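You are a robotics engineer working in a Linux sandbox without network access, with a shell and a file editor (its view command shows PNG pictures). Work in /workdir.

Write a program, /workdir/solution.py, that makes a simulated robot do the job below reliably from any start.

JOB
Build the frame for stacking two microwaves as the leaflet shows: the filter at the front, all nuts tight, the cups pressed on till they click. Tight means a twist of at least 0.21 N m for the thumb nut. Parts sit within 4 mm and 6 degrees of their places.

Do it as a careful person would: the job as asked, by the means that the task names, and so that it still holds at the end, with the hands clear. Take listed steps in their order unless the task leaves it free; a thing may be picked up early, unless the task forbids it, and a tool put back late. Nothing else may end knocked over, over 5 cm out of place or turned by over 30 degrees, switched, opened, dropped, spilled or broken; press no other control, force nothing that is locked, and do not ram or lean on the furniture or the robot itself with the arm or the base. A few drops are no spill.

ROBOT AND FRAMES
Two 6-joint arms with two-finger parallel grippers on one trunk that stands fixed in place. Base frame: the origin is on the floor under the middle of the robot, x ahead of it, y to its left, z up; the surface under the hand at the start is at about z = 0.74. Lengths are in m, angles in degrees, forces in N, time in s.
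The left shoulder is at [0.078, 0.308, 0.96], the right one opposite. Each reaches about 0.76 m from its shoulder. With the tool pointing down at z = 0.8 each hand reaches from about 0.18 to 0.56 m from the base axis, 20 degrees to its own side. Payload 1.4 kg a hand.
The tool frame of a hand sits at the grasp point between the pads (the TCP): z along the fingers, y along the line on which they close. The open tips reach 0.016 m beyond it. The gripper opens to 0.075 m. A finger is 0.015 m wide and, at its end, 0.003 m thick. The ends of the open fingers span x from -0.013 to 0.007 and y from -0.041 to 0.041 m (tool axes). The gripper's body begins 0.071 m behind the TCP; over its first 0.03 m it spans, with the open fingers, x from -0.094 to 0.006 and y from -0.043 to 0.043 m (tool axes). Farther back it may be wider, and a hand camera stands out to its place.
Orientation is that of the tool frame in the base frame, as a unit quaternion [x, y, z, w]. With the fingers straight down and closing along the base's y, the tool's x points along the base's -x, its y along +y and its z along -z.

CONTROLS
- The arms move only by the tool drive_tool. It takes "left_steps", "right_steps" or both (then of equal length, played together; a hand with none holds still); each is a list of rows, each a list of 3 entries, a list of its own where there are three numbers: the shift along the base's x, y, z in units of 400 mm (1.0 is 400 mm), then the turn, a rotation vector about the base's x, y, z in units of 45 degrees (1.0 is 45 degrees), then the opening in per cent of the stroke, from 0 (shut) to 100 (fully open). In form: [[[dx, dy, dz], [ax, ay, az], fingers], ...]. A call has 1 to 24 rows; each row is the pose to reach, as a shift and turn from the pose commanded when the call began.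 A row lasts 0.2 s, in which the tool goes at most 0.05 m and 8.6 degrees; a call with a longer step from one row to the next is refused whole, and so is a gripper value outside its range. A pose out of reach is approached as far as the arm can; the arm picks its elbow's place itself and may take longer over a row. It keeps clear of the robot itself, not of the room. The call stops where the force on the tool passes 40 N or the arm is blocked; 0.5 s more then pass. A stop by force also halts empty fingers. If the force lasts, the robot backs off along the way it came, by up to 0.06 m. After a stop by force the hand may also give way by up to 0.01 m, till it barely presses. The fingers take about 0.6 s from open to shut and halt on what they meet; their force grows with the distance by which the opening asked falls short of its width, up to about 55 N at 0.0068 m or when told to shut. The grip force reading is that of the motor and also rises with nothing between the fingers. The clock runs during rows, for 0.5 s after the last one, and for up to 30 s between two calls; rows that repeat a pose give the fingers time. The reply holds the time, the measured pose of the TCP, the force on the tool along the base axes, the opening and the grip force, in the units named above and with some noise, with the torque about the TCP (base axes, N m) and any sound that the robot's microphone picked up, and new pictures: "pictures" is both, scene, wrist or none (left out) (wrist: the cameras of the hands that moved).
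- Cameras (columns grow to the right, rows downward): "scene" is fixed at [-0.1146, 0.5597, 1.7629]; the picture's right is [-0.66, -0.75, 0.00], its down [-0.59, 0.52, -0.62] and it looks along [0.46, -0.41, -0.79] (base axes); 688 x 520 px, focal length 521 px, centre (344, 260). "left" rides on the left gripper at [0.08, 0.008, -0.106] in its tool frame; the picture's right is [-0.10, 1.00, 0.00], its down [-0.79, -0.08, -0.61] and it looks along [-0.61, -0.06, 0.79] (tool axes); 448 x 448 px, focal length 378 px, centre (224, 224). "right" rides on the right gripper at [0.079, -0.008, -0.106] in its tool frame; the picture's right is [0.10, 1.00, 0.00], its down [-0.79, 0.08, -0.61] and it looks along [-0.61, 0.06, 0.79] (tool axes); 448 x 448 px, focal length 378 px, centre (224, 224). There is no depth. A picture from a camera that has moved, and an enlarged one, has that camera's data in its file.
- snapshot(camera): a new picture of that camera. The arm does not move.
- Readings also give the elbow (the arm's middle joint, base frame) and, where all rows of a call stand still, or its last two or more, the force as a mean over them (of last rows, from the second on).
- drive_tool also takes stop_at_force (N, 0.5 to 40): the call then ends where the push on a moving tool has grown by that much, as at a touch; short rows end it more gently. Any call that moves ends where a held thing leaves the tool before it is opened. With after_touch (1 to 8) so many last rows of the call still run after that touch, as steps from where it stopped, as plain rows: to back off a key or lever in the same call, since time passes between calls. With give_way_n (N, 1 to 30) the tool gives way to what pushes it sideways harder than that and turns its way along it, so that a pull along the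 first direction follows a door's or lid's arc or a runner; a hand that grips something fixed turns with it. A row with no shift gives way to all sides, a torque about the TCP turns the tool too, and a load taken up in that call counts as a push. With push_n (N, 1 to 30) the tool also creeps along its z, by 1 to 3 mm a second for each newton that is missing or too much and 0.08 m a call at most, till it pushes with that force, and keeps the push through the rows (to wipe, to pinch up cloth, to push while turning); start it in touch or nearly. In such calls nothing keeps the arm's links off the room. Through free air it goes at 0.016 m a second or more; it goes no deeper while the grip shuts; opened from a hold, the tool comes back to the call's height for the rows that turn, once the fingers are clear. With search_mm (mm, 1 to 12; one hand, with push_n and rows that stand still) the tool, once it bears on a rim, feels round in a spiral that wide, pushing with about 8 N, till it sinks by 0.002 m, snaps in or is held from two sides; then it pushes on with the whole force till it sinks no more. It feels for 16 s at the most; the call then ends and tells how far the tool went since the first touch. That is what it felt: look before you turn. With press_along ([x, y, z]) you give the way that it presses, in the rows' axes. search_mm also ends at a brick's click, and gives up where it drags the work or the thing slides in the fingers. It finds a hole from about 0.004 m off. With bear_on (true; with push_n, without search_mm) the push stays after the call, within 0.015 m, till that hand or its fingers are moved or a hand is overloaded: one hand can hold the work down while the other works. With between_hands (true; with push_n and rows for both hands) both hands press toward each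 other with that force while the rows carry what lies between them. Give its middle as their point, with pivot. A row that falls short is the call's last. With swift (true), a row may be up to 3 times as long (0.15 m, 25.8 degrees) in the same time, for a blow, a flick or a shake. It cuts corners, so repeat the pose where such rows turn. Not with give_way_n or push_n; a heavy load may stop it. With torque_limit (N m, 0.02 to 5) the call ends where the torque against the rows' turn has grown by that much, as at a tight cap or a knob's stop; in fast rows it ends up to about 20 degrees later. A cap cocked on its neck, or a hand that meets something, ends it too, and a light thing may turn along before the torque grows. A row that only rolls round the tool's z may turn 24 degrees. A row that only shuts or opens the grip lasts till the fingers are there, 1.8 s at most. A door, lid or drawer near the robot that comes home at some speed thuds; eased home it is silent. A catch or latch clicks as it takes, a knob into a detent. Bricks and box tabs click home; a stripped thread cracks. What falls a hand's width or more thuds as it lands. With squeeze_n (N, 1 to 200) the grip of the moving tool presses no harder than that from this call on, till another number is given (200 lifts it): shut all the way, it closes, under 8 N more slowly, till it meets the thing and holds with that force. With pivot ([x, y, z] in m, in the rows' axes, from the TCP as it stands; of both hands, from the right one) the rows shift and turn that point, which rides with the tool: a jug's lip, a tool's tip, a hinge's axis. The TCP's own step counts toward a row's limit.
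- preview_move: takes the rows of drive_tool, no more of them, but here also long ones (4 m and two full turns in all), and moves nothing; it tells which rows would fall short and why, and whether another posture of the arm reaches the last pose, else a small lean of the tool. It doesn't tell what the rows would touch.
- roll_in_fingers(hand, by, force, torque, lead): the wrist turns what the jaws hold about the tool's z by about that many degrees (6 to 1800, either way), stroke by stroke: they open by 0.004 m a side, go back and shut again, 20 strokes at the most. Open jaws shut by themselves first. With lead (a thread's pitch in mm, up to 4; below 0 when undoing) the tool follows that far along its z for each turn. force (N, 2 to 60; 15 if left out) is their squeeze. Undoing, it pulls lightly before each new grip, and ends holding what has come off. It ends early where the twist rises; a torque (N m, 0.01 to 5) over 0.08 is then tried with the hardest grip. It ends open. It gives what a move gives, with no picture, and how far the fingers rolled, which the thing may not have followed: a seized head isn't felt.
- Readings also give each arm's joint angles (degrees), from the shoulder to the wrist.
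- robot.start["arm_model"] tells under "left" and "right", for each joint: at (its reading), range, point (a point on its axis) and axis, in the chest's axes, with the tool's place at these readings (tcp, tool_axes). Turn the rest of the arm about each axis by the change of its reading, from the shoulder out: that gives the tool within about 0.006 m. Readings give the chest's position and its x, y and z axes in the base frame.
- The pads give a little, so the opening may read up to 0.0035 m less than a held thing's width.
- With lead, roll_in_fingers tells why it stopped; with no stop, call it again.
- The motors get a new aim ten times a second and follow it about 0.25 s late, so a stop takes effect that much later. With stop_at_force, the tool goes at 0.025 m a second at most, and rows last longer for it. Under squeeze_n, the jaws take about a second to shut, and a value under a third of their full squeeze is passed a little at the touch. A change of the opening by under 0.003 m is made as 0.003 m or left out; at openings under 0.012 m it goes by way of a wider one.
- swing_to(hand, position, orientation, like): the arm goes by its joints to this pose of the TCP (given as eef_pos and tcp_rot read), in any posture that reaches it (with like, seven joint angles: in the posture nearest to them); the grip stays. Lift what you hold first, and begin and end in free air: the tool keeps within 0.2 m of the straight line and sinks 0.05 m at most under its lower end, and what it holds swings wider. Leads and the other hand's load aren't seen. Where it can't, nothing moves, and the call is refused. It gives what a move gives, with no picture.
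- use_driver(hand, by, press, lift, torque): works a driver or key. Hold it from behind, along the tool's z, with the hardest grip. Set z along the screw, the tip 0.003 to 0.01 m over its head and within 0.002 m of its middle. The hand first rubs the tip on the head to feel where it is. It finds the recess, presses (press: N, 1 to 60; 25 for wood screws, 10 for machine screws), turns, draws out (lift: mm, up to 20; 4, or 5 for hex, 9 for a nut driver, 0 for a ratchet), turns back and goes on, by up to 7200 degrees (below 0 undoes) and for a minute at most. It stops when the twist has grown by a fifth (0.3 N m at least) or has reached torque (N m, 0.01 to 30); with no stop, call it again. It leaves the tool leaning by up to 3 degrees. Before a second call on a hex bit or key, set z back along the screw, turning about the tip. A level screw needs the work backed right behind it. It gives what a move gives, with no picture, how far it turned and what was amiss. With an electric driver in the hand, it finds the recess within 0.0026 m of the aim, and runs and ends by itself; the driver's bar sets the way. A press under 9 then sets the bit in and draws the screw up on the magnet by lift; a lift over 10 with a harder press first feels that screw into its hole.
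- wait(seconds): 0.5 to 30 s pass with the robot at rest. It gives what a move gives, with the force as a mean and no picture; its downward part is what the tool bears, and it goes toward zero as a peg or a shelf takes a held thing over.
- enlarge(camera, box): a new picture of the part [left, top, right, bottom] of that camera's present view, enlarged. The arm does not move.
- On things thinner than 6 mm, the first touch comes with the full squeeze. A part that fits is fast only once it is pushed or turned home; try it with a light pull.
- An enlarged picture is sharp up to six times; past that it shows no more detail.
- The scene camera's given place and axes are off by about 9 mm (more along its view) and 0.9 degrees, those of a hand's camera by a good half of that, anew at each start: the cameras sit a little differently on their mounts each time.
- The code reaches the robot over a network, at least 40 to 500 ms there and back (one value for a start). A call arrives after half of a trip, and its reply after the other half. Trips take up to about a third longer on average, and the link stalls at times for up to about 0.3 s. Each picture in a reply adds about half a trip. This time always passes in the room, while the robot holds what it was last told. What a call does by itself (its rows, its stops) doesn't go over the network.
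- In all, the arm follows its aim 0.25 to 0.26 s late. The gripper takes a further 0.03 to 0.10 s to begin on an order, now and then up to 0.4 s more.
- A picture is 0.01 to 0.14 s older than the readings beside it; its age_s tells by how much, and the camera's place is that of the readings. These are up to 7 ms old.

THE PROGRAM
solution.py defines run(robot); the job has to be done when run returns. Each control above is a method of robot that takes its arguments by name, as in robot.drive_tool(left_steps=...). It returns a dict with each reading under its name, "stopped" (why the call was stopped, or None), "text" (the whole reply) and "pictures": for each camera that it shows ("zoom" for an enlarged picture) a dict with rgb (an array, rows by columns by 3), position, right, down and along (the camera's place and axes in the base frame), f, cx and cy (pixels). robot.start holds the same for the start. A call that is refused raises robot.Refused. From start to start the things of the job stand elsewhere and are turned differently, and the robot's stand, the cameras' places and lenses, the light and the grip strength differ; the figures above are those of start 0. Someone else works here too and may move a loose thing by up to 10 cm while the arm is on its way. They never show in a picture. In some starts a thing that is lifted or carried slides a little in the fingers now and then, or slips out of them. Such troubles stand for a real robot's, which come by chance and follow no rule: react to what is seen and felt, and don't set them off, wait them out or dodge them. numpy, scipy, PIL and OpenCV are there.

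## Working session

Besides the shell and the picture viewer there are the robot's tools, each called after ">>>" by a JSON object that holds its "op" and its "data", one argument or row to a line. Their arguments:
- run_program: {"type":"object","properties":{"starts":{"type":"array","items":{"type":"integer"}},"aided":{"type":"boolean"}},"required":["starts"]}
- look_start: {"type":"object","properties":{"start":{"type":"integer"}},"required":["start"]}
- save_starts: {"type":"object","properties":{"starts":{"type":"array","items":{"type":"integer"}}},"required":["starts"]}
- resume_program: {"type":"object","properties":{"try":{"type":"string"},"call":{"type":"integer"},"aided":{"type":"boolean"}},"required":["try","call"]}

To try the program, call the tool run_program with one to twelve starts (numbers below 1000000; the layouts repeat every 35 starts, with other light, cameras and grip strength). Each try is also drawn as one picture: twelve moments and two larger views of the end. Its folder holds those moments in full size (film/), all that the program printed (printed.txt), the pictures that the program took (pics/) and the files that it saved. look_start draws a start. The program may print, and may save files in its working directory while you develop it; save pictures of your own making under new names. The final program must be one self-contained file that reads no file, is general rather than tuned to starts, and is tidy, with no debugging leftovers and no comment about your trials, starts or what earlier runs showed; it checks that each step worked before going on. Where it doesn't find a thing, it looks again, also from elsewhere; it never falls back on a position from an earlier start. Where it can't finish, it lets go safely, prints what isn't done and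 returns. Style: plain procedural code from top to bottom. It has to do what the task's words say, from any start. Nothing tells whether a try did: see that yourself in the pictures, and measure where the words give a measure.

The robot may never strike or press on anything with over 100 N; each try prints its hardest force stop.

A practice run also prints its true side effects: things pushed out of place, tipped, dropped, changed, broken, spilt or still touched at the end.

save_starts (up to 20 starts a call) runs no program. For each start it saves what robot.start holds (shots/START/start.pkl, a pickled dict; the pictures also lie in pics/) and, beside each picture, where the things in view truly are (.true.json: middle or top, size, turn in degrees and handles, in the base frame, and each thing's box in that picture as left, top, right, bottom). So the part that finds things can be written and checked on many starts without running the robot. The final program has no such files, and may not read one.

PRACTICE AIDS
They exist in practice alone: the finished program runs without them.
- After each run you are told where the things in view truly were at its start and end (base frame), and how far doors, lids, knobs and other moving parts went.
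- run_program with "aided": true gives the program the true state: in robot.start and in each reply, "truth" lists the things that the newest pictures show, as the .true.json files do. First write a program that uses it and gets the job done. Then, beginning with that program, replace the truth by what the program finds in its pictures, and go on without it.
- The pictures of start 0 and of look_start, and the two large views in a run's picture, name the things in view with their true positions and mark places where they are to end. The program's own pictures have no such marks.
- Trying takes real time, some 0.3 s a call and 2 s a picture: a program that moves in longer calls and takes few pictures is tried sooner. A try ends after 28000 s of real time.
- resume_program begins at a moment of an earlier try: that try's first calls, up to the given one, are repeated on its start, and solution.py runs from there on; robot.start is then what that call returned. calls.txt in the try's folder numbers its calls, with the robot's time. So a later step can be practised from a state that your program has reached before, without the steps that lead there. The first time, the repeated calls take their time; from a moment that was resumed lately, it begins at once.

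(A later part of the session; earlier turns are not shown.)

```bash
cd /workdir && cat src/70_grasps.py src/80_handling.py
```

```text
# ---------------------------------------------------------------- choosing grasps

def grasps_of(kind, aims, yaws, bites, step=7.5, play=14):
    """Grasps that aim at some points (x, z) of a part, as (cost, width, opening, tool pose)."""
    form, grasps = SHAPE[kind], []
    for x, z in aims:
        for yaw, tilt, _ in block(yaws, np.arange(-180, 180, step), (0,)):
            aim = shift(x * MM, 0, z * MM) @ pointing(yaw, tilt)
            planes = placed(form['solids'][0], inverse(aim))
            entry = min(offset / normal for normal, offset in planes[:, 2:] if normal < -1e-6)
            width = np.ptp(moved(inverse(aim), form['corners'])[:, 1])
            cost = abs(x) / 60 + (0 if kind in ('nut', 'cup') else abs((yaw + 45) % 90 - 45) / 5)
            grasps += [(cost + 0.1 * rank ** 2, width, width + play * MM, aim @ shift(z=bite * MM - entry - FINGERTIP))
                       for rank, bite in enumerate(bites)]
    return grasps


FINGERTIP = 0.016
ROUND, SQUARE, OBLONG = range(0, 360, 15), range(0, 360, 90), (0, 180)
# For each kind: the usual grasps, then those kept for parts that are hard to get at.
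GRASPS = {
    'pillar': [grasps_of('pillar', [(0, 0)], ROUND, (30, 22, 15, 10)),
               grasps_of('pillar', [(0, 9), (0, 16)], ROUND, (22, 15, 10), 4)],
    'nut': [grasps_of('nut', [(0, 2)], ROUND, (12, 9, 7)), grasps_of('nut', [(0, 4)], ROUND, (16, 12, 8), 4, 10)],
    'cup': [grasps_of('cup', [(0, 0)], ROUND, (14, 12, 10)), grasps_of('cup', [(0, 4)], ROUND, (22, 16, 11), 4, 10)],
    'stop': [grasps_of('stop', [(0, 13)], ROUND, (20, 15, 11, 8)),
             grasps_of('stop', [(0, 2), (0, 16), (0, 19)], ROUND, (15, 11, 8), 4)],
    'rail': [grasps_of('rail', [(13, 0)], OBLONG, (17, 12, 9))],
    **{kind: [grasps_of(kind, [(0, 14)], OBLONG, (22, 17), play=27)] for kind in PANELS},
}
GRASPS['filter'].append(grasps_of('filter', [(x, 14) for x in range(-160, 161, 40)], OBLONG, (13,), play=15))
SQUEEZE = {'pillar': 30, 'nut': 20, 'cup': 4, 'stop': 25, 'rail': 55, **dict.fromkeys(PANELS, 55)}
# The turns that leave a part as it is.
TWINS = {kind: [turn(2, yaw) for yaw in yaws] for kind, yaws in dict(
    pillar=SQUARE, nut=ROUND, cup=ROUND, stop=OBLONG, rail=(0,), **dict.fromkeys(PANELS, OBLONG)).items()}
TWINS['pillar'] += [twin @ turn(0, 180) for twin in TWINS['pillar']]
# How high a part is lifted over its place before it goes down.
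RISE = {'pillar': 0.095, 'rail': 0.055, 'nut': 0.04, 'cup': 0.035, 'stop': 0.035, **dict.fromkeys(PANELS, 0.075)}


def standoff(tool):
    """The pose from which a grasp is looked at and approached."""
    return shift(z=0.02) @ tool @ shift(z=-0.045)


def leanings(kind, pose, most, level):
    """A pose with the cost nil, and for a panel those that it can be leant into about some level, with their costs."""
    hinge = shift(z=level)
    leans = range(-most, most + 1, 3) if kind in PANELS and abs(pose[2, 2]) > 0.7 else (0,)
    return [(abs(lean) / 4, pose @ hinge @ turn(0, lean) @ inverse(hinge)) for lean in leans]


def effort(hand, tool, rise, slack=0.0):
    """How awkward it is for an arm to hold this pose and to rise from it."""
    steepness = math.acos(min(1.0, max(-1.0, -tool[2, 2]))) / DEG
    room = joint_room(hand, solve(hand, tool)) + 3 * slack if steepness < 75 else 0
    if room > 3.5:
        room = min(room, joint_room(hand, solve(hand, shift(z=rise) @ tool)) + 3 * slack)
    return (steepness / 40) ** 2 + (6 / room) ** 2 if room > 3.5 else math.inf


def best_pose(hand, choices, grasp, opening, scene, rise, limit=math.inf, slack=0.0):
    """Of some (cost, pose) of a part, the cheapest that the hand can hold it in; (limit, None) if none is under the limit."""
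    best, balls = (limit, None), tool_balls(opening) - (0, 0, 0, 2 * MM * slack)
    rated = [(cost + effort(hand, pose @ grasp, rise, slack), pose) for cost, pose in choices if cost < limit]
    for cost, pose in sorted(rated, key=lambda entry: entry[0]):
        if cost >= best[0] - 0.05:
            break
        room = math.inf
        for tool in (pose @ grasp, shift(z=rise) @ pose @ grasp, standoff(pose @ grasp)):
            if room > MM:
                q = solve(hand, tool)
                room = min(room, clearance(hand, q, scene, balls)) if joint_room(hand, q) > 0 else 0
        if room > MM and cost + (2.5 * MM / room) ** 2 < best[0]:
            best = cost + (2.5 * MM / room) ** 2, pose
    return best


def goal_choices(name, place):
    """The poses in which a part may go to its place on the plate; a long one is best not swung round."""
    kind = BODY[name]['kind']
    twins = [where('plate') @ place @ twin for twin in TWINS[kind]]
    return [(cost + angle_between(twin, where(name)) / (20 if kind in PANELS else 900), pose)
            for twin in twins for cost, pose in leanings(kind, twin, 15, -0.022)]


def relay_choices(name, place):
    """Poses in which a small part may be put down on the plate to be taken anew, the more like its place the better."""
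    kind, side = BODY[name]['kind'], np.sign(place[1, 3])
    choices = []
    for number, rest in enumerate(RESTS[kind][:{'stop': 3, 'cup': 1}.get(kind, 2)]):
        for yaw in range(0, 360, 30):
            for twin in TWINS[kind][:2] if not number or kind == 'stop' else TWINS[kind][::1 + (kind == 'nut')]:
                turned = turn(2, yaw) @ rest @ twin
                if number:
                    cost = 6 + (-abs(turned[0, 2]) if kind == 'pillar' else turned[0, 2] - 0.5 * side * turned[1, 2])
                else:
                    cost = min(angle_between(turned, other) for other in TWINS[kind]) / 45
                choices += [(cost + more, where('plate') @ shift(x, side * y, 3 * MM) @ turned)
                            for more, x, y in ((0, 0.03, 0.08), (0.5, 0.0, -0.08), (0.3, -0.02, 0.13))]
    return [(cost, pose) for cost, pose in choices
            if all(other == name or np.linalg.norm((where(other) - pose)[:2, 3]) > 0.06 for other in things() if other != 'plate')]


def choose_grasp(name, hands, ends, coming=()):
    """The hand, its pose, the part's pose and width in it and the opening, for the best grasp that also serves one of the ends."""
    kind, pose = BODY[name]['kind'], where(name)
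    floor = np.clip(moved(pose, SHAPE[kind]['corners'])[:, 2].min() - TABLE, 0, 0.008)
    starts, best = leanings(kind, pose, 48, 0.014), (math.inf, None)
    for tier, hand in [(tier, hand) for tier in range(len(GRASPS[kind])) for hand in hands]:
        if tier and best[0] < 8:
            break
        scene = bundle(fixtures(hand, [name], floor) + list(coming))
        grasps = [(tier + cost + angle_between(pose @ grasp, where(hand)) / 300, width, opening, grasp)
                  for cost, width, opening, grasp in GRASPS[kind][tier] if (pose @ grasp)[2, 2] < -0.2]
        least = [cost + min(more + effort(hand, start @ grasp, 0.05) for more, start in starts) for cost, *_, grasp in grasps]
        for index in np.argsort(least):
            cost, width, opening, grasp = grasps[index]
            if least[index] >= best[0]:
                break
            first, start = best_pose(hand, starts, grasp, opening, scene, 0.05, best[0] - cost)
            if start is not None:
                last, end = best_pose(hand, ends, grasp, width + 0.008, scene, RISE[kind], best[0] - cost - first)
                if end is not None:
                    best = cost + first + last, (hand, start @ grasp, inverse(grasp), width, opening)
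    dbg_log('grasp', name, len(ends), '%.1f' % best[0], best[1] and (best[1][0], 'steep %.0f' % (math.acos(-best[1][1][2, 2]) / DEG), round(best[1][3] / MM), 'lean %.0f' % angle_between(best[1][1] @ best[1][2], pose), (best[1][2][:3, 3] / MM).round(), solve(best[1][0], best[1][1]).round()))  #dbg
    return best[1]


# ---------------------------------------------------------------- picking up and putting down

def built():
    return [name for name in things() if BODY[name]['parent'] == 'plate']


def follow_plate(view):
    """Notices when the arm, or the plate with all that is on it, is not quite where it is expected."""
    best = match(view, 'plate', riders=built())
    for name, push, support in ((BODY[view['camera']]['parent'], np.diag(WANDER * 5) ** 2, 0.82),
                                ('plate', spread(3, 3, 0.5, 0.05, 0.05, 0.5), 0.72),
                                ('plate', spread(15, 15, 0.5, 0.05, 0.05, 3), 0.72)):
        if not best or best['support'] > 0.72:
            return
        loosen(name, push)
        fit = match(view, 'plate', riders=built())
        dbg_log('FOLLOW %s %.2f' % (name, best['support']), fit and '%.2f n %d sur %.1f' % (fit['support'], fit['count'], fit['surprise']), fit and fmt(untwist(inverse(inverse(where(view['camera'])) @ where('plate')) @ fit['pose'])))  #dbg
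        if fit and fit['support'] > max(support, best['support'] + 0.15) and fit['count'] > 80 and fit['surprise'] < 4:
            blur = np.linalg.inv(np.eye(6) + fit['information'] @ spread(0.7, 0.7, 0.7, 0.15, 0.15, 0.15))
            return fuse('plate', view['camera'], fit['pose'], blur @ fit['information'], blur @ fit['pull'])
        loosen(name, -push)


def register(view):
    """Ties a picture to the plate and to what is built on it."""
    follow_plate(view)
    sight(view, 'plate', support=0.7)
    for name in built():
        sight(view, name, support=0.65)


def nearest(kind, point, reach=math.inf):
    """The loose part of a kind that is nearest to a point, those on the same side first; or None."""
    distances = {name: np.linalg.norm((where(name)[:3, 3] - point) * (1, 2, 0)) for name in loose(kind)}
    return min((name for name in distances if distances[name] < reach), key=distances.get, default=None)


def inspect(view, name):
    """Fits a loose part anew from a close view; gives the name that it then has."""
    kind, pose = BODY[name]['kind'], where(name)
    if kind not in COLOUR or pose[2, 3] > TABLE + 0.045:
        register(view)
        if track(view, name, [spread(0.1, 0.1, 0.1, 0.1, 0.1, 0.1), spread(3, 3, 3, 3, 1, 1)]) is False:
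            raise lost(name, 'is not where it was')
        return name
    share, seen = colour_share(view, name, pose)
    if seen < 0.75 and (share > 0.6 or seen < 0.1):
        register(view)
        sight(view, name)
        return name
    forget(name)
    register(view)
    review(view)
    name = nearest(kind, pose[:3, 3], 0.06)
    if not name:
        MISSED[kind] = pose
        raise Setback('a %s is not where it was' % kind)
    return name


def look_near(robot, point, distance, more_yaw, name=None):
    """A picture of a point by the hand on its side, or None."""
    hand = 'left' if point[1] > 0 else 'right'
    park(robot, OTHER[hand])
    return look_from_shoulder(robot, hand, point, distance, name, more_yaw)


def ends_of(name):
    """The points of a long part that go into or over something, in the room."""
    return moved(where(name), np.array(FIT[BODY[name]['kind']][0]) * MM * (1, 1, 0))


def look_over(robot, name):
    """Measures both ends of a loose long part, from aslant; True if it is there."""
    pose, found = where(name), []
    lengthwise = BODY[name]['kind'] in PANELS and abs(pose[0, 0]) > 0.7
    for point, s in zip(ends_of(name), (1, -1)):
        view = look_near(robot, point * 0.7 + pose[:3, 3] * 0.3, 0.3, 55 * s * lengthwise, name)
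        if view:
            register(view)
            found.append(sight(view, name))
    return any(found) and False not in found


def move(robot, hand, tool):
    """Goes to a tool pose through free air, with the other hand out of the way if need be."""
    q = solve(hand, tool)
    if q is None or not go(robot, hand, q):
        park(robot, OTHER[hand])
        if q is None or not go(robot, hand, q):
            raise Setback('the %s hand finds no way' % hand)


def withdraw(robot, hand, height):
    """Lifts the tool straight up as far as it can, up to a height."""
    for share in (1, 0.85, 0.7, 0.5, 0.3):
        goal = shift(z=height * share) @ where(hand)
        if joint_room(hand, solve(hand, goal)) > -1:
            return glide(robot, hand, goal, 0.012)


def in_tool_axes(inside, cov):
    """A held part's covariance in its own axes from one in the tool's axes, about the point between the fingertips."""
    carry = adjoint(inverse(inside) @ shift(z=0.008))
    return carry @ cov @ carry.T


def aim_at(robot, name, place, hands, relay):
    """Brings a hand before a part, and looks at it till the choice of a grasp holds; gives its name and that choice."""
    kind, hand = BODY[name]['kind'], None
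    for attempt in range(6):
        choice = None
        for ends, able in [(goal_choices, hands)] * (not relay) + [(relay_choices, SIDE)] * (kind in COLOUR):
            for some in ([hand] if hand in able else []), [other for other in able if other != hand]:
                choice = choice or some and choose_grasp(name, some, ends(name, place))
        if choice:
            hand, before = choice[0], standoff(choice[1])
            off = max(np.abs(miss(hand, before, (0, 0, 0))).max() / 0.01, angle_between(where(hand), before) / 6)
            if attempt and off < 1 + attempt:
                return name, choice
            park(robot, OTHER[hand])
            want_opening(hand, choice[4])
            move(robot, hand, before)
            name = inspect(snapshot(robot, hand), name)
        elif attempt < 2:
            view = look_near(robot, where(name)[:3, 3], 0.22, 40 - 80 * attempt, name)
            name = inspect(view, name) if view else name
        else:
            break
    raise Setback('a %s is out of reach' % kind)


def draw_out(robot, hand):
    """Takes a leaning panel out so that its stand stays behind: righted if the arm can do that, else drawn the way it leans."""
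    panel = where(ARM[hand]['held'])
    lean, foot = panel[:3, 2] * (1, 1, 0), moved(panel, (0, 0, -0.024))
    scene, balls = bundle(fixtures(hand, floor=0.0)), tool_balls(ARM[hand]['opening'], load_of(hand))
    ways = [(away, height, 1) for away, height, _ in block((0, 0.03, 0.06), (0.035, 0.055), (0,))]
    for away, height, righting in ways + [(0.11 * share, 0.035, 0.35 * share) for share in (1, 0.8, 0.6, 0.4, 0.2, 0)]:
        goal = about(foot, height * UP + away * lean, righting * np.cross(lean, UP)) @ where(hand)
        postures = [solve(hand, between(where(hand), goal, share)) for share in (0.5, 1)]
        if all(joint_room(hand, q) > 0 and clearance(hand, q, scene, balls) > room for q, room in zip(postures, (0, 4 * MM))):
            break
    dbg_log('draw out', away, height, righting, lean)  #dbg
    glide(robot, hand, goal, 0.006)


def pull_clear(robot, hand):
    """Draws a rail out from under the robot's base, if its end reaches there."""
    under = 0.175 - moved(where(ARM[hand]['held']), SHAPE['rail']['corners'])[:, 0].min()
    if under > 0:
        glide(robot, hand, shift(z=0.01) @ where(hand), 0.004)
        glide(robot, hand, shift(x=under) @ where(hand), 0.006)


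def pick(robot, name, place, hands, relay=False):
    """Takes up a part with a grasp that serves its place, or else a relay; gives the hand that holds it."""
    name, (hand, tool, inside, width, opening) = aim_at(robot, name, place, hands, relay)
    kind, arm = BODY[name]['kind'], ARM[hand]
    want_opening(hand, opening)
    glide(robot, hand, between(tool, standoff(tool), 0.8), 0.01)
    glide(robot, hand, shift(z=0.002) @ tool @ shift(z=-0.015), 0.008, 0)
    glide(robot, hand, tool, 0.006)
    hover(robot, hand, tool, [(0, 0, FINGERTIP)], 1.7 * MM, 2, shift(*-RETREAT * tool[:3, 2]))
    if np.abs(miss(hand, tool, (0, 0, FINGERTIP))).max() > 7 * MM:
        arm['margin'] += 1.5 * MM * (not arm['synced'])
        glide(robot, hand, standoff(tool), 0.01)
        raise Setback('the fingers do not get round a %s' % kind)
    set_grip(robot, hand, 0, 2, squeeze_n=SQUEEZE[kind])
    dbg_log('closed', name, '%.1f of %.1f' % (ARM[hand]['opening'] / MM, width / MM), ARM[hand]['squeeze'], fmt(untwist(inverse(tool) @ where(hand))))  #dbg
    if not max(0.72 * width - 1.5 * MM, 1.2 * MM) < arm['opening'] < width + 5 * MM:
        set_grip(robot, hand, opening, 1)
        glide(robot, hand, standoff(tool), 0.01)
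        raise lost(name, 'is not between the fingers')
    inside = twist(untwist(inverse(where(hand)) @ tool) * (1, 0, 1, 0, 1, 0)) @ inside
    unsure = spread(1.5, 1, 1.2, 3, 3, 5) if kind in COLOUR else spread(3, 0.5, 3, 1, 2, 0.5)
    put_body(name, kind, hand, inside, in_tool_axes(inside, unsure))
    arm.update(held=name, taken=where(hand), planned=inside)
    if kind in PANELS:
        draw_out(robot, hand)
    elif kind == 'rail':
        pull_clear(robot, hand)
    withdraw(robot, hand, RISE[kind] - 0.035 if kind in PANELS else max(0.06, RISE[kind]))
    dbg_log('lifted', (ARM[hand]['read'] - ARM[hand]['command'])[:3, 3] / MM, miss(hand, shift(z=max(0.06, RISE[kind])) @ tool, (0, 0, 0)) / MM, ARM[hand]['force'])  #dbg
    measure_held(robot, hand)
    return hand


def edge_on(view, name, fit):
    """What is left of a panel's fit when it is seen from above: only the plane through the eye and its top edge."""
    top, along = np.array([0, 0, 0.024]), np.array([1.0, 0, 0])
    ray = (inverse(fit['pose'])[:3, 3] - top) * (0, 1, 1)
    across = np.cross(along, ray)
    free = np.array([[*along, 0, 0, 0], [*ray, 0, 0, 0], [*np.cross(top, along), *along], [*np.cross(top, across), *across]])
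    blur = np.linalg.inv(np.eye(6) + fit['information'] @ free.T @ free * 10)
    return dict(fit, information=blur @ fit['information'], pull=blur @ fit['pull'], surprise=0.0)


def track(view, name, shifts, support=0.5):
    """Measures a body that may have shifted by one of some covariances, the least first; as sight does otherwise."""
    fits = []
    for rank, cov in enumerate(shifts):
        loosen(name, cov)
        fit = match(view, name)
        loosen(name, -cov)
        if fit and BODY[name]['kind'] in PANELS and view['camera'].split()[0] == BODY[name]['parent']:
            fit = edge_on(view, name, fit)
        if fit and fit['surprise'] < 5:
            fits.append((fit['support'] - 0.002 * fit['surprise'] ** 2 - 0.05 * rank, rank, fit))
        if not fit or fits and max(fits)[0] > 0.9 - 0.05 * rank:
            break
    if not fits:
        dbg_sight(view, name, fit, False)  #dbg
        return fit and False
    _, rank, fit = max(fits)
    dbg_sight(view, name, dict(fit, note='rank %d' % rank), fit['support'] > support)  #dbg
    if fit['support'] > support:
        loosen(name, shifts[rank])
        fuse(name, view['camera'], fit['pose'], fit['information'], fit['pull'])
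    return bool(fit['support'] > support)


def measure_held(robot, hand, view=None):
    """Makes sure that the hand still has its part, and measures it in a picture, by default the hand's own."""
    name = ARM[hand]['held']
    kind = BODY[name]['kind']
    view = view or snapshot(robot, hand)
    if ARM[hand]['opening'] < 1.2 * MM:
        raise lost(name, 'slipped out of the fingers')
    register(view)
    scale = np.array([1, 0.3, 1, 1, 3, 1] if kind in COLOUR else [1, 0.1, 1, 0.2, 0.7, 0.05])
    shifts = [in_tool_axes(BODY[name]['pose'], spread(*scale * mm)) for mm in (0.2, 2, 6)]
    if track(view, name, shifts, 0.3 if kind == 'cup' else 0.5) is False and kind in COLOUR:
        raise Setback('the %s in the hand cannot be made out' % kind)


def release(robot, hand, parent):
    """Lets go of a part that is borne by something else, and draws back; gives its name."""
    arm = ARM[hand]
    name = arm['held']
    attach(name, parent)
    arm['held'] = None
    relax(robot, hand)
    set_grip(robot, hand, arm['opening'] + 0.012, 1)
    loosen(name, spread(1.5, 1.5, 3, 2, 2, 3) if BODY[name]['kind'] in COLOUR else spread(1.5, 1, 5, 2, 0.7, 0.3))
    withdraw(robot, hand, 0.06)
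    return name


def reachable_end(hand, choices):
    """Of some (cost, pose) for the held part, the best one, in the plate's frame; or None."""
    name = ARM[hand]['held']
    scene = bundle(fixtures(hand, floor=0.0))
    end = best_pose(hand, choices, inverse(BODY[name]['pose']), ARM[hand]['opening'] + 0.006, scene,
                    RISE[BODY[name]['kind']], slack=1.0)[1]
    return None if end is None else inverse(where('plate')) @ end


def tool_for(hand, end, height):
    """The tool pose that holds the part at a height over an end given in the plate's frame."""
    return shift(z=height) @ where('plate') @ end @ inverse(BODY[ARM[hand]['held']]['pose'])


def set_down(robot, hand, place):
    """Puts the held part on a free spot of the plate if it is small and there is one, else back where it was taken."""
    name = ARM[hand]['held']
    kind = BODY[name]['kind']
    end = reachable_end(hand, relay_choices(name, place)) if kind in COLOUR else None
    if end is None:
        end = inverse(where('plate')) @ ARM[hand]['taken'] @ BODY[name]['pose']
    move(robot, hand, tool_for(hand, end, RISE[kind]))
    register(snapshot(robot, hand))
    glide(robot, hand, tool_for(hand, end, 0.015), 0.008)
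    hover(robot, hand, tool_for(hand, end, 0.012), [(0, 0, 0)], (3 if kind in COLOUR else 1) * MM, 3)
    sink(robot, hand, 0.013 + miss(hand, tool_for(hand, end, 0.008), (0, 0, 0))[2])
    name = release(robot, hand, None)
    inspect(snapshot(robot, hand), name)
```

```bash
cd /workdir && cat src/85_fitting.py
```

```text
# ---------------------------------------------------------------- fitting a part to its place

# For each kind: the points that must meet their counterparts, how deep they go in, and how near they must be.
FIT = {
    'pillar': ([(0, 0, -25)], 8, 0.8), 'rail': ([(-130, 0, -5), (130, 0, -5)], 30, 1.0),
    'short vent': ([(-115, 0, -24), (115, 0, -24)], 50, 1.1), 'long vent': ([(-215, 0, -24), (215, 0, -24)], 50, 1.1),
    'filter': ([(-215, 0, -24), (215, 0, -24)], 50, 1.1),
    'nut': ([(0, 0, -7)], 12.5, 0.6), 'cup': ([(0, 0, -9)], 6, 0.7), 'stop': ([(0, 0, -24.5)], 9, 0.6),
}
GROOVE = 50 * MM
SPIRAL = np.linspace(0.1, 1, 21)
SHUT_TIP = np.array([-MM, 0, FINGERTIP])


def on_plate(name):
    return inverse(where('plate')) @ where(name)


def twin_of(name, place):
    """The one of a place's equivalent poses that a part is nearest to."""
    own = on_plate(name)
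    return min((place @ twin for twin in TWINS[BODY[name]['kind']]), key=lambda pose: angle_between(pose, own))


def key_points(name, place):
    """A part's key points in its own frame, whichever way round it goes to its place."""
    return moved(inverse(twin_of(name, place)) @ place, np.array(FIT[BODY[name]['kind']][0]) * MM)


def offsets(name, place):
    """How far a part's key points are from their places, in the plate's axes."""
    points = key_points(name, place)
    return moved(on_plate(name), points) - moved(twin_of(name, place), points)


def is_seated(name, place):
    askew = 15 if BODY[name]['kind'] == 'nut' else 5.5
    return bool(np.abs(offsets(name, place)).max() < 3.5 * MM and angle_between(on_plate(name), twin_of(name, place)) < askew)


def rub(robot, hand, middle, point, radius, force):
    """Feels round a tool pose in a spiral and back to it, while a point of the tool bears down with a force."""
    tools = [shift(radius * t * math.cos(18 * t), radius * t * math.sin(18 * t)) @ middle for t in SPIRAL] + [middle]
    forces = [(-0.4 * math.sin(18 * t), 0.4 * math.cos(18 * t), -1) for t in SPIRAL] + [-UP]
    extras = [bearing(hand, point, force * np.array(way)) for way in forces]
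    send(robot, hand, commands(hand, postures_for(hand, tools), 1.0, extras), 1)


def as_built(kind, place):
    """A place, but for a panel moved to where the grooves of its two pillars really are."""
    if kind not in PANELS:
        return place
    grooves = []
    for end in moved(place, np.array(FIT[kind][0]) * MM):
        stud = shift(*np.sign(end[:2]) * (0.13, 0.23), 0.028)
        pillar = min((name for name in things() if BODY[name]['kind'] == 'pillar'),
                     key=lambda name: np.linalg.norm((on_plate(name) - stud)[:3, 3]))
        grooves.append(moved(inverse(place) @ on_plate(pillar) @ inverse(twin_of(pillar, stud)), (*end[:2], 0.053)))
    x, y, _ = grooves[1] - grooves[0]
    return place @ shift(*np.mean(grooves, axis=0)[:2]) @ turn(2, math.atan2(y, x) / DEG)


def heights(robot, hand, place):
    """How high the held part's key points are over their places; a long part is looked at by the other hand."""
    name = ARM[hand]['held']
    if BODY[name]['kind'] not in COLOUR:
        measure_held(robot, hand, snapshot(robot, OTHER[hand]))
    dbg_log('at', (offsets(name, place) / MM).round(1).tolist(), ARM[hand]['force'])  #dbg
    return offsets(name, place)[:, 2]


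def held_points(hand, place):
    """The held part's key points in the tool's frame."""
    name = ARM[hand]['held']
    return moved(BODY[name]['pose'], key_points(name, place))


def bring_over(robot, hand, place, end):
    """Brings the held part to a little above where it meets its place, and measures it there."""
    depth = FIT[BODY[ARM[hand]['held']]['kind']][1]
    send(robot, hand, commands(hand, postures_for(hand, line(where(hand), tool_for(hand, end, (depth + 20) * MM), 0.01) + [
        tool_for(hand, end, (depth + height) * MM) for height in (17, 14, 11)]), 1.0), 1)
    measure_held(robot, hand)
    heights(robot, hand, place)


def goes_in(robot, hand, place, which=slice(None), back=LIFT):
    """Whether some key points of the held part are well below where they meet their counterparts."""
    depth = FIT[BODY[ARM[hand]['held']]['kind']][1] * MM
    enough = min(4 * MM, depth / 2)
    level = heights(robot, hand, place)[which].max() - depth
    if -enough - MM / 2 < level < -1.5 * MM:
        sink(robot, hand, 4 * MM, back)
        level = heights(robot, hand, place)[which].max() - depth
    return level < -enough


def feel_in(robot, hand, place, end):
    """Lets the held part a few millimetres into its place, feeling round for it if need be; True if that worked."""
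    name = ARM[hand]['held']
    _, depth, near = FIT[BODY[name]['kind']]
    bring_over(robot, hand, place, end)
    hover(robot, hand, tool_for(hand, end, (depth + 3) * MM), held_points(hand, place), near * MM)
    sink(robot, hand, offsets(name, place)[:, 2].max() + (6 - depth) * MM)
    for radius in (2 * MM, 4 * MM):
        if goes_in(robot, hand, place):
            return True
        rub(robot, hand, tool_for(hand, end, depth * MM), held_points(hand, place).mean(axis=0), radius, 2.5)
    return goes_in(robot, hand, place)


def steer(robot, hand, place, aim, index, aside):
    """Turns only the wrist, whose joints stick least, till an end of a panel is so far aside of its groove or drops into it."""
    arm = ARM[hand]
    name, axes = arm['held'], (where('plate') @ place)[:3, :3]
    for _ in range(6):
        points = moved(where(name), key_points(name, place))
        off = (points - moved(where('plate') @ aim, key_points(name, place))) @ axes[:, 1]
        error = aside - off[index]
        dbg_log('   steer', (off / MM).round(1), (offsets(name, place)[:, 2] / MM).round(1))  #dbg
        if abs(error) < 0.6 * MM or offsets(name, place)[index, 2] < GROOVE - 2.5 * MM:
            return
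        wanted = np.zeros((2, 3))
        wanted[:, 1] = np.clip(np.clip(off, -MM, MM) - off, -2 * MM, 2 * MM)
        wanted[index, 1] = math.copysign(np.clip(abs(error), 1.3 * MM, 2.5 * MM), error)
        twists = joint_twists(hand, true_frames(hand, true_joints(hand))).T[3:] * DEG
        rates = np.hstack([(twists[:, :3] + np.cross(twists[:, 3:], point)) @ axes * (0.4, 1, 0.4) for point in points])
        step = np.r_[0, 0, 0, np.linalg.solve(rates @ rates.T + np.eye(3) * (0.5 * MM) ** 2, rates @ wanted.ravel())]
        send(robot, hand, [arm_frames(hand, np.clip(arm_joints(hand, arm['command']) + step, LOW, HIGH))[6]], 1)


def find_groove(robot, hand, place, aim, index, back):
    """Lets one end of a panel down into its groove, sliding it to and fro on the pillar if it misses; True if that worked."""
    name = ARM[hand]['held']
    if offsets(name, place)[index, 2] > GROOVE + 6 * MM:
        sink(robot, hand, offsets(name, place)[index, 2] - GROOVE - 4 * MM, back)
    steer(robot, hand, place, aim, index, 0.0)
    sink(robot, hand, max(0.0, offsets(name, place)[index, 2] - GROOVE + 6 * MM), back)
    for aside in (1.5, 2.5, 3.5, 4.5):
        if goes_in(robot, hand, place, index, back):
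            return True
        point = key_points(name, place)[index]
        off = (moved(on_plate(name), point) - moved(aim, point)) @ place[:3, 1]
        steer(robot, hand, place, aim, index, -math.copysign(aside * MM, off))
        sink(robot, hand, 1.5 * MM, back)
    return goes_in(robot, hand, place, index, back)


def watch(robot, hand, point):
    """Lets the other hand measure a held part near one of its points, and stay there."""
    name = ARM[hand]['held']
    view = look_from_shoulder(robot, OTHER[hand], moved(where(name), point * (0.8, 0, 0.8)), 0.27, name)
    if view:
        measure_held(robot, hand, view)


def second_opinion(robot, hand, place):
    """Whether the other hand sees a held small part in its place, in case the holder's posture is misjudged."""
    loosen(hand, np.diag(WANDER * 8) ** 2)
    watch(robot, hand, np.zeros(3))
    park(robot, OTHER[hand])
    return goes_in(robot, hand, place)


def far_end_first(hand, place):
    """The numbers of a held long part's ends, beginning with the one that is farther from the other hand's shoulder."""
    points = moved(where(hand), held_points(hand, place))
    return np.argsort(-np.linalg.norm(points - (0.06, 0.3 * SIDE[OTHER[hand]], 0.96), axis=1))


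def wedge_depth(end):
    """How far a panel that leans as in this pose goes into its grooves before it wedges."""
    return 4 * MM + 1.3 * MM / max(math.acos(min(1.0, abs(end[2, 2]))), 1e-3)


def thread_in(robot, hand, place, end):
    """Lets a panel into its grooves aslant: the far end short of its groove's bottom, then home, then the other end."""
    name = ARM[hand]['held']
    kind, points, deep = BODY[name]['kind'], key_points(name, place), min(12 * MM, wedge_depth(end))
    first, second = far_end_first(hand, place)
    watch(robot, hand, points[first])
    aim = as_built(kind, place) @ inverse(place) @ end
    low, high = moved(aim, points[[first, second]])
    toward = (low - high) / np.linalg.norm(low - high)
    rocking = np.cross(UP, toward) / np.linalg.norm(low - high)
    slanted = about(low, -2.2 * MM * toward, rocking * (deep + 5 * MM)) @ aim
    bring_over(robot, hand, place, slanted)
    hover(robot, hand, tool_for(hand, slanted, GROOVE + 6 * MM), [held_points(hand, place)[first]], 1.6 * MM, askew=0.7)
    if not find_groove(robot, hand, place, aim, first, LIFT):
        return False
    sink(robot, hand, max(0.0, offsets(name, place)[first, 2] - GROOVE + deep))
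    watch(robot, hand, points[second])
    aim, axes = as_built(kind, place) @ inverse(place) @ end, where('plate')[:3, :3]
    for _ in range(4):
        short = (moved(aim, points[second]) - moved(on_plate(name), points[second])) @ toward
        dbg_log('   short %.1f' % (short / MM))  #dbg
        if short > -0.3 * MM:
            sink(robot, hand, np.clip(short + MM, 1.5 * MM, 4 * MM), shift(*-RETREAT * axes @ toward))
    hinge = about(moved(where(name), points[first]), np.zeros(3), RETREAT * axes @ rocking)
    return find_groove(robot, hand, place, aim, second, hinge) and offsets(name, place)[first, 2] < GROOVE - 3 * MM


def settle(robot, hand, place, end):
    """Takes a part that has found its way in down to its seat, working it away from where it catches."""
    name, aside = ARM[hand]['held'], np.zeros(3)
    for radius in (1 * MM, 2 * MM, 3 * MM):
        if offsets(name, place)[:, 2].max() < 2.5 * MM:
            break
        aside = np.clip(aside - 2 * offsets(name, place).mean(axis=0) * (1, 1, 0), -2 * radius, 2 * radius)
        rub(robot, hand, tool_for(hand, shift(*aside) @ end, 0), held_points(hand, place).mean(axis=0), radius, 2.5)
        heights(robot, hand, place)


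def find_again(view, name):
    """Measures a part that has been let go near its place; True if it is found."""
    register(view)
    shifts = [spread(0.1, 0.1, 0.1, 0.1, 0.1, 0.1), spread(2, 2, 8, 3, 2, 2)]
    return track(view, name, shifts + [spread(5, 6, 20, 8, 5, 3)] * (BODY[name]['kind'] not in COLOUR))


def check_seat(robot, hand, name, place):
    """Whether a part is in its place, as a hand sees it from where it is or else from farther off; None if it is not found."""
    found = hand and find_again(snapshot(robot, hand), name)
    dbg_log('SEATED?', name, found, (offsets(name, place) / MM).round(1).tolist(), angle_between(on_plate(name), twin_of(name, place)))  #dbg
    if not (found and is_seated(name, place)):
        worst = key_points(name, place)[np.argmax(np.linalg.norm(offsets(name, place), axis=1))]
        view = look_near(robot, moved(where(name), worst * (0.6, 0, 0)), 0.28, 0, name)
        found = view and find_again(view, name)
        dbg_log('SEATED??', name, found, (offsets(name, place) / MM).round(1).tolist(), angle_between(on_plate(name), twin_of(name, place)))  #dbg
    return is_seated(name, place) if found else None


def accept(name, place, seated):
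    """Counts a part as built in if it is seated, and else as loose."""
    if not seated:
        attach(name, None)
        raise Setback('a %s does not sit in its place' % BODY[name]['kind'])
    assume(name, 'plate', twin_of(name, place), spread(1, 1, 0.3, 1, 0.3, 3))


def fit_small(robot, hand, place, end):
    name = ARM[hand]['held']
    kind = BODY[name]['kind']
    move(robot, hand, tool_for(hand, end, RISE[kind]))
    measure_held(robot, hand)
    if not any(feel_in(robot, hand, place, end) or second_opinion(robot, hand, place) for _ in range(3)):
        withdraw(robot, hand, RISE[kind])
        raise Setback('a %s does not go in' % kind)
    sink(robot, hand, offsets(name, place)[0, 2] + 3 * MM)
    settle(robot, hand, place, end)
    release(robot, hand, 'plate')
    accept(name, place, check_seat(robot, hand, name, place))
    return name


def pressing_pose(hand, name, spot):
    """The tool pose in which the shut fingertips bear best from above on a spot of a part."""
    point = shift(*moved(where(name), spot))
    choices = [(0.0, point @ pointing(yaw, tilt)) for yaw in range(-90, 91, 15) for tilt in range(-20, 56, 5)]
    pose = best_pose(hand, choices, shift(*-SHUT_TIP) @ shift(z=-5 * MM), 0.0, bundle(fixtures(hand, [name], 0.0)), 0.03)[1]
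    if pose is None:
        raise Setback('a %s is out of reach' % BODY[name]['kind'])
    return pose @ shift(*-SHUT_TIP)


def touch(robot, hand, name, spot):
    """Sets the shut fingertips down on a spot of a part; gives the tool's pose there."""
    set_grip(robot, hand, 0, 1, squeeze_n=30)
    if ARM[hand]['opening'] > 1.5 * MM:
        set_grip(robot, hand, ARM[hand]['opening'] + 0.012, 1)
        raise Setback('the fingers are not clear')
    move(robot, hand, shift(z=0.035) @ pressing_pose(hand, name, spot))
    register(snapshot(robot, hand))
    tool = pressing_pose(hand, name, spot)
    glide(robot, hand, shift(z=0.012) @ tool, 0.006)
    hover(robot, hand, shift(z=0.01) @ tool, [SHUT_TIP], 2 * MM, 3)
    sink(robot, hand, miss(hand, tool, SHUT_TIP)[2] + 4 * MM)
    return tool


def tamp(robot, name, place):
    """Presses down the higher end of a panel that is stuck aslant in its grooves; True if it is then seated."""
    end = key_points(name, place)[np.argmax(offsets(name, place)[:, 2])]
    spot = end * (0.75, 0, -1)
    hand = 'left' if moved(where(name), spot)[1] > 0 else 'right'
    park(robot, OTHER[hand])
    touch(robot, hand, name, spot)
    for force in (3, 5, 5, 7, 7, 9):
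        press(robot, hand, SHUT_TIP, -force * UP)
        if moved(inverse(where('plate')) @ where(hand), SHUT_TIP)[2] < 0.054:
            break
    relax(robot, hand)
    withdraw(robot, hand, 0.06)
    put_body(name, BODY[name]['kind'], 'plate', twin_of(name, place), spread(1.2, 0.7, 1, 0.7, 0.2, 0.2))
    return check_seat(robot, None, name, place)


def lower_long(robot, hand, place, end):
    """Lowers a long part that has found its way in as far as its lean and the hand's room allow."""
    name = ARM[hand]['held']
    depth = FIT[BODY[name]['kind']][1] * MM
    scene, balls = bundle(fixtures(hand, floor=0.0)), tool_balls(ARM[hand]['opening'] + 0.012)
    height = max(0.0, depth - wedge_depth(end) - 3 * MM)
    while height < depth - 12 * MM and clearance(hand, postures_for(hand, [tool_for(hand, end, height)])[0], scene, balls) < 4 * MM:
        height += 4 * MM
    sink(robot, hand, offsets(name, place)[:, 2].mean() - height + 3 * MM)
    heights(robot, hand, place)
    if not height:
        settle(robot, hand, place, end)


def straighten(robot, hand, place):
    """Stands a panel that has turned in the fingers on the plate beside its place, so that it turns back."""
    arm = ARM[hand]
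    name, planned = arm['held'], arm['planned']
    inward = -0.05 * place[:3, 3] * (1, 1, 0) / np.linalg.norm(place[:2, 3])
    spot = shift(*inward) @ shift(-0.015 * (BODY[name]['kind'] == 'short vent')) @ place
    end = best_pose(hand, goal_choices(name, spot), inverse(planned), 0.01, bundle(fixtures(hand, floor=0.0)), 0.1, slack=1.0)[1]
    if end is None:
        raise Setback('a %s cannot be straightened' % BODY[name]['kind'])
    tool = end @ inverse(planned)
    droop = where('plate')[2, 3] + 3 * MM - moved(tool @ BODY[name]['pose'], SHAPE[BODY[name]['kind']]['corners'])[:, 2].min()
    move(robot, hand, shift(z=droop + 0.06) @ tool)
    glide(robot, hand, shift(z=max(droop, 0.0) + 0.01) @ tool, 0.008)
    glide(robot, hand, shift(z=-0.012) @ tool, 0.003)
    put_body(name, BODY[name]['kind'], hand, planned, in_tool_axes(planned, spread(5, 0.5, 4, 1, 4, 0.5)))
    withdraw(robot, hand, 0.08)
    measure_held(robot, hand)


def fit_long(robot, hand, place, end):
    name = ARM[hand]['held']
    kind = BODY[name]['kind']
    move(robot, hand, tool_for(hand, end, RISE[kind]))
    measure_held(robot, hand)
    for index in far_end_first(hand, place)[kind in PANELS:]:
        watch(robot, hand, key_points(name, place)[index])
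    if not (thread_in if kind in PANELS else feel_in)(robot, hand, place, end):
        withdraw(robot, hand, RISE[kind] - offsets(name, place)[:, 2].min())
        raise Setback('a %s does not go in' % kind)
    lower_long(robot, hand, place, end)
    release(robot, hand, 'plate')
    put_body(name, kind, 'plate', twin_of(name, place), spread(1.2, 0.7, 1, 0.7, 0.2, 0.2))
    for pillar in things():
        if BODY[pillar]['kind'] == 'pillar':
            loosen(pillar, spread(0.4, 0.4, 0, 0, 0, 1))
    seated = check_seat(robot, OTHER[hand], name, place)
    for _ in range(2):
        if seated is False and kind in PANELS and (np.abs(offsets(name, place)) < (0.005, 0.005, 0.045)).all():
            seated = tamp(robot, name, place)
    accept(name, place, seated)
    return name


def all_known(kind):
    return sum(BODY[name]['kind'] == kind for name in things()) >= sum(step[0] == kind for step in STEPS)


def find(robot, kind, place):
    """The loose part of a kind that is nearest to a place; looks for those that are missing."""
    point = (where('plate') @ place)[:3, 3]
    if kind not in COLOUR:
        return find_long(robot, kind, place)
    if kind in MISSED:
        spot = (*MISSED.pop(kind)[:2, 3], TABLE + 0.02)
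        for distance, more_yaw in ((0.3, 0), (0.4, 50), (0.4, -50)):
            view = not all_known(kind) and look_near(robot, spot, distance, more_yaw)
            if view:
                register(view)
                review(view)
    for scatter in (0.03, 0.06):
        if not nearest(kind, point, math.inf if all_known(kind) else 0.9):
            for hand in sorted(SIDE, key=lambda hand: -SIDE[hand] * place[1, 3]):
                if any(all_known(kind) or nearest(kind, point, 0.9) for _ in views_of_table(robot, hand, scatter)):
                    break
    name = nearest(kind, point)
    if not name:
        raise Setback('no %s is to be found' % kind)
    return name


def find_long(robot, kind, place):
    usual = where('plate') @ place @ shift(y=-0.1 * np.sign((inverse(place)[:3, 3])[1]))
    name = None if kind in MISSED else nearest(kind, usual[:3, 3], 0.6)
    near = MISSED.pop(kind, usual)
    for attempt in range(3):
        name = name or search_long(robot, kind, near if attempt < 2 else usual, (0.2, 0.15, 40))
        if name and look_over(robot, name):
            return name
        if name:
            near = where(name)
            forget(name)
        name = None
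    raise Setback('no %s is to be found' % kind)
```

```bash
cd /workdir && cat src/87_nuts.py src/88_cups.py src/90_job.py; cat dev/build.py
```

```text
# ---------------------------------------------------------------- running a nut down

PITCH = 1.25 * MM
NUT_OPENING = 0.05
BENT = 48  # an elbow that reads less is too nearly straight for a stroke
STROKE_STEP = np.array([8, 8, 8, 12, 21, 21])  # the most that each joint turns in a row


def on_nut(centre, yaw, tilt):
    """The tool pose that pinches the rim of an upright nut."""
    return shift(*centre) @ shift(z=2.5 * MM) @ pointing(yaw, tilt) @ shift(3 * MM, 0, 5 * MM - FINGERTIP)


def plan_strokes(hand, name, centre):
    """The tilt of the tool, and the first and last yaw, of the longest clockwise stroke round a nut."""
    scene, balls = bundle(fixtures(hand, [name], 0.0)), tool_balls(NUT_OPENING)
    facing = math.atan2(centre[1] - 0.3 * SIDE[hand], centre[0] - 0.06) / DEG
    best = (0, 0, [])
    for tilt in range(0, 46, 5):
        yaws = []
        for yaw in facing + np.arange(120, -121, -7.5):
            low, high = (solve(hand, on_nut(centre + (0, 0, z), yaw, tilt)) for z in (0, 0.015))
            free = (min(joint_room(hand, low), joint_room(hand, high)) > 5 and as_read(hand, low)[2] > BENT
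                    and clearance(hand, low, scene, balls) > 0)
            yaws = yaws + [yaw] if free else []
            spare = max(0, len(yaws) - 23)
            some = yaws[spare // 2:][:23]
            best = max(best, (len(some) + 0.01 * spare - abs(tilt - 15) / 8, tilt, some))
    _, tilt, yaws = best
    if len(yaws) < 7:
        raise Setback('a nut is out of reach')
    return tilt, yaws[0], yaws[-1]


def stroke(robot, hand, centre, tilt, start, stop, opening, **options):
    """Sets the grip, then swings the tool round a nut from one yaw to another."""
    want_opening(hand, opening)
    postures = postures_for(hand, [on_nut(centre, yaw, tilt) for yaw in np.linspace(start, stop, 61)])
    rows = np.cumsum(np.abs(np.diff(postures, axis=0) / STROKE_STEP).max(axis=1))
    marks = np.linspace(0, rows[-1], int(rows[-1]) + 2)[1:]
    postures = [postures[np.argmin(np.abs(rows - mark)) + 1] for mark in marks]
    if send(robot, hand, [ARM[hand]['command']] + commands(hand, postures, 3.0), 1, swift=True, **options)['stopped']:
        raise Setback('the hand is stopped at a nut')


def twist_home(robot, hand, centre, tilt, start, stop, idle):
    """Turns a nut on in small steps with a firm grip; gives whether it is then tight, and the yaw reached."""
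    set_grip(robot, hand, 0, 1, squeeze_n=42)
    twists = [0.0]
    for yaw in np.arange(start - 4, max(stop, start - 60), -4):
        send(robot, hand, commands(hand, postures_for(hand, [on_nut(centre, yaw, tilt)]), 1.0), 2)
        twists.append(ARM[hand]['twist'] - idle)
        if twists[-1] > 0.37 or min(twists[-2:]) > 0.3:
            break
    dbg_log('twists', '%.2f' % idle, np.round(twists, 2), ARM[hand]['opening'] / MM, ARM[hand]['squeeze'])  #dbg
    return ARM[hand]['opening'] > 0.02 and (twists[-1] > 0.37 or sorted(twists)[-2] > 0.28), yaw


def tighten(robot, hand, name, place):
    """Runs a nut down its thread, with a grip so light that it slips at the seat, and then twists it tight."""
    seat = (where('plate') @ place)[:3, 3]
    tilt, start, stop = plan_strokes(hand, name, seat)
    dbg_log('strokes', tilt, start - stop)  #dbg
    advance = PITCH * (start - stop) / 360
    height, trim, idle = offsets(name, place)[0, 2], np.zeros(3), []
    want_opening(hand, NUT_OPENING)
    move(robot, hand, on_nut(seat + (0, 0, 0.03), start, tilt))
    glide(robot, hand, on_nut(seat + (0, 0, height + 2 * MM), start, tilt), 0.005)
    for number in range(int(0.014 / advance)):
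        if number % 5 == 0:
            view = snapshot(robot, hand)
            register(view)
            if track(view, name, [spread(0.3, 0.3, 3, 1, 1, 0)]) and abs(offsets(name, place)[0, 2] - height) > 2.2 * MM:
                height = offsets(name, place)[0, 2]
            seat = (where('plate') @ place)[:3, 3]
        centre = seat + (0, 0, max(height, 0))
        off = miss(hand, on_nut(centre, start, tilt), (0, 0, FINGERTIP))
        trim = np.clip(trim - 0.4 * off * (number > 0), -6 * MM, 6 * MM)
        if np.abs(off).max() > 3 * MM:
            hover(robot, hand, on_nut(centre, start, tilt), [(0, 0, FINGERTIP)], 1.5 * MM, 2)
        stroke(robot, hand, centre - (0, 0, 1.5 * MM), tilt, start, stop, 0, squeeze_n=12)
        dbg_log('stroke', number, '%.1f' % (height / MM), (off / MM).round(1), '%.1f' % (ARM[hand]['opening'] / MM), ARM[hand]['squeeze'], ARM[hand]['twist'], ARM[hand]['force'])  #dbg
        idle.append(ARM[hand]['twist'])
        height -= advance
        stroke(robot, hand, centre + trim - (0, 0, advance * (height > 0)), tilt, stop, start, NUT_OPENING)
        if height < -0.4 * MM:
            tight, yaw = twist_home(robot, hand, seat, tilt, start, stop, np.clip(np.median(idle), 0, 0.15))
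            relax(robot, hand)
            stroke(robot, hand, seat + trim, tilt, yaw, start, NUT_OPENING)
            if tight:
                return withdraw(robot, hand, 0.04)
    withdraw(robot, hand, 0.04)
    raise Setback('a nut does not get tight')


# ---------------------------------------------------------------- pressing a cup on

def press_on(robot, hand, name, place):
    """Presses a cup that stands on its peg, with the fingertips in its hollow, harder and harder till it clicks."""
    tool = touch(robot, hand, name, (0, 0, 1.5 * MM))
    SOUNDS.clear()
    for force in (6, 13, 18, 21, 24, 27, 30, 33):
        reply = press(robot, hand, SHUT_TIP, -force * UP)
        dbg_log('press', force, (miss(hand, tool, SHUT_TIP) / MM).round(1), ARM[hand]['force'])  #dbg
        if SOUNDS or reply['stopped'] or np.abs(miss(hand, tool, SHUT_TIP)).max() > 9 * MM:
            break
    relax(robot, hand)
    withdraw(robot, hand, 0.05)
    if not any(word in sound for sound in SOUNDS for word in ('snap', 'click')):
        raise Setback('a cup does not click')


# ---------------------------------------------------------------- the job

def corners(x, z):
    return [shift(s * x, y, z) for y in (0.23, -0.23) for s in (1, -1)]


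def sides(x, z):
    return [shift(x, y, z) for y in (0.23, -0.23)]


# The leaflet's steps, with the places in the plate's frame; its x axis points away from the front.
STEPS = [(kind, place) for kind, places in (
    ('pillar', corners(0.13, 0.028)),
    ('long vent', [shift(0.13, 0, 0.027) @ turn(2, 90)]),
    ('short vent', sides(0, 0.027)),
    ('filter', [shift(-0.13, 0, 0.027) @ turn(2, 90)]),
    ('rail', sides(0, 0.058)),
    ('nut', corners(0.13, 0.07075)),
    ('cup', corners(0.18, 0.0725)),
    ('stop', sides(0.21675, 0.0785)),
) for place in places]
# How far over its place a part rests before it is made fast, and what makes it fast.
FASTENING = {'nut': (7.3 * MM, tighten), 'cup': (MM, press_on)}


def hands_for(place):
    return [hand for hand in SIDE if SIDE[hand] * place[1, 3] > -0.1]


def holder():
    return next((hand for hand in SIDE if ARM[hand]['held']), None)


def put_on(robot, kind, place):
    """Fetches a part of a kind and brings it to rest at a place on the plate; gives its name."""
    for _ in range(4):
        hand = holder() or pick(robot, find(robot, kind, place), place, hands_for(place))
        name = ARM[hand]['held']
        end = reachable_end(hand, goal_choices(name, place))
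        if kind in PANELS and (end is None or angle_between(BODY[name]['pose'], ARM[hand]['planned']) > 12):
            straighten(robot, hand, place)
            end = reachable_end(hand, goal_choices(name, place))
        if end is not None:
            return (fit_small if kind in COLOUR else fit_long)(robot, hand, place, end)
        if kind not in PANELS:
            set_down(robot, hand, place)
    raise Setback('a %s cannot be taken so that it fits' % kind)


def back_off(robot):
    """Frees the empty hands from whatever they may touch."""
    for hand, arm in ARM.items():
        if not arm['held'] and clearance(hand, true_joints(hand), obstacles(hand), tool_balls(arm['opening'])) < 0:
            with contextlib.suppress(Setback):
                relax(robot, hand)
                if arm['grip'] == 0 and arm['opening'] > 2 * MM:
                    set_grip(robot, hand, arm['opening'] + 0.012, 1)
                withdraw(robot, hand, 0.05)


def install(robot, kind, place):
    """Does one step of the leaflet, beginning anew after a setback, and with a new grasp after three with the same."""
    proud, fasten = FASTENING.get(kind, (0.0, None))
    name, in_hand = None, 0
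    for tries_left in range(11, -1, -1):
        try:
            if in_hand == 3 and kind not in PANELS:
                set_down(robot, holder(), place)
            name = name or put_on(robot, kind, place @ shift(z=proud))
            if fasten:
                hand = hands_for(place)[0]
                fasten(robot, hand, name, place)
                loosen(name, spread(0.3, 0.3, 1, 1, 1, 0))
                accept(name, place, check_seat(robot, hand, name, place))
            return
        except Setback as setback:
            dbg_log('SETBACK', setback)  #dbg
            dbg_setback()  #dbg
            back_off(robot)
            name = name if name in built() else None
            in_hand = in_hand % 3 + 1 if holder() else 0
            if not tries_left:
                raise setback


def bring_stop_near(robot, place):
    """Moves a stop onto the plate if the finished frame would leave no way to take and fit it; True if there is one."""
    frame = [placed(planes, where('plate') @ spot) for kind, spot in STEPS if kind != 'stop'
             for planes in SHAPE[kind]['solids']]
    for _ in range(6):
        try:
            if not holder():
                name = find(robot, 'stop', place)
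                if choose_grasp(name, hands_for(place), goal_choices(name, place), frame):
                    return True
                pick(robot, name, place, SIDE, relay=True)
            set_down(robot, holder(), place)
        except Setback as setback:
            dbg_log('SETBACK', setback)  #dbg
            back_off(robot)
            if 'out of reach' in str(setback) and not holder():
                break
    return False


def get_bearings(robot):
    """Calibrates on the plate and finds the parts, beginning anew after a setback."""
    for tries_left in range(2, -1, -1):
        try:
            calibrate(robot)
            return survey(robot)
        except Setback as setback:
            dbg_log('SETBACK', setback)  #dbg
            reset_filter(robot.start)
            if not tries_left:
                raise setback


def run(robot):
    start_filter(robot.start)
    left, awkward = list(STEPS), [place for kind, place in STEPS if kind == 'stop']
    JOB.update(left=left, awkward=awkward); was = resumed(robot); left, awkward = JOB.setdefault('left', STEPS[len(JOB.get('parts', ())):]), JOB['awkward']  #dbg
    try:
        get_bearings(robot)
        while left:
            kind, place = left[0]
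            checkpoint(robot, '%d %s' % (len(STEPS) - len(left) + 1, kind))  #dbg
            if len(STEPS) - len(left) in (0, 5, 7, 8, 9):
                awkward[:] = [spot for spot in awkward if not bring_stop_near(robot, spot)]
            install(robot, kind, place)
            left.pop(0)
        print('The frame is built.')
        log('ALL DONE')  #dbg
    except Setback as setback:
        print('Stopped because %s. Not fitted: %s.' % (setback, ', '.join(kind for kind, _ in left)))
        log('FAILED', setback)  #dbg
        with contextlib.suppress(Setback):
            if holder():
                set_down(robot, holder(), left[0][1])
    except Exception:  #dbg
        log('FAILED', traceback.format_exc())  #dbg
    for hand in SIDE:
        with contextlib.suppress(Setback):
            park(robot, hand)


import sys, glob, re
parts = sorted(glob.glob('/workdir/src/*.py'))
src = ''.join(open(p).read() for p in parts)
if sys.argv[1] == 'final':
    src = re.sub(r',\n\s+dbg=\(.*\)\)  #dbg\n', ')\n', src)
    src = ''.join(l for l in src.splitlines(True) if not l.rstrip().endswith('#dbg')).rstrip() + '\n'
else:
    src += open('/workdir/dev/harness.py').read()
    for extra in sys.argv[1:]:
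        if extra != 'dev': src += '\n' + open('/workdir/dev/' + extra + '.py').read()
open('/workdir/solution.py', 'w').write(src); compile(src, 'solution.py', 'exec'); print(len(src.splitlines()), 'lines')
```

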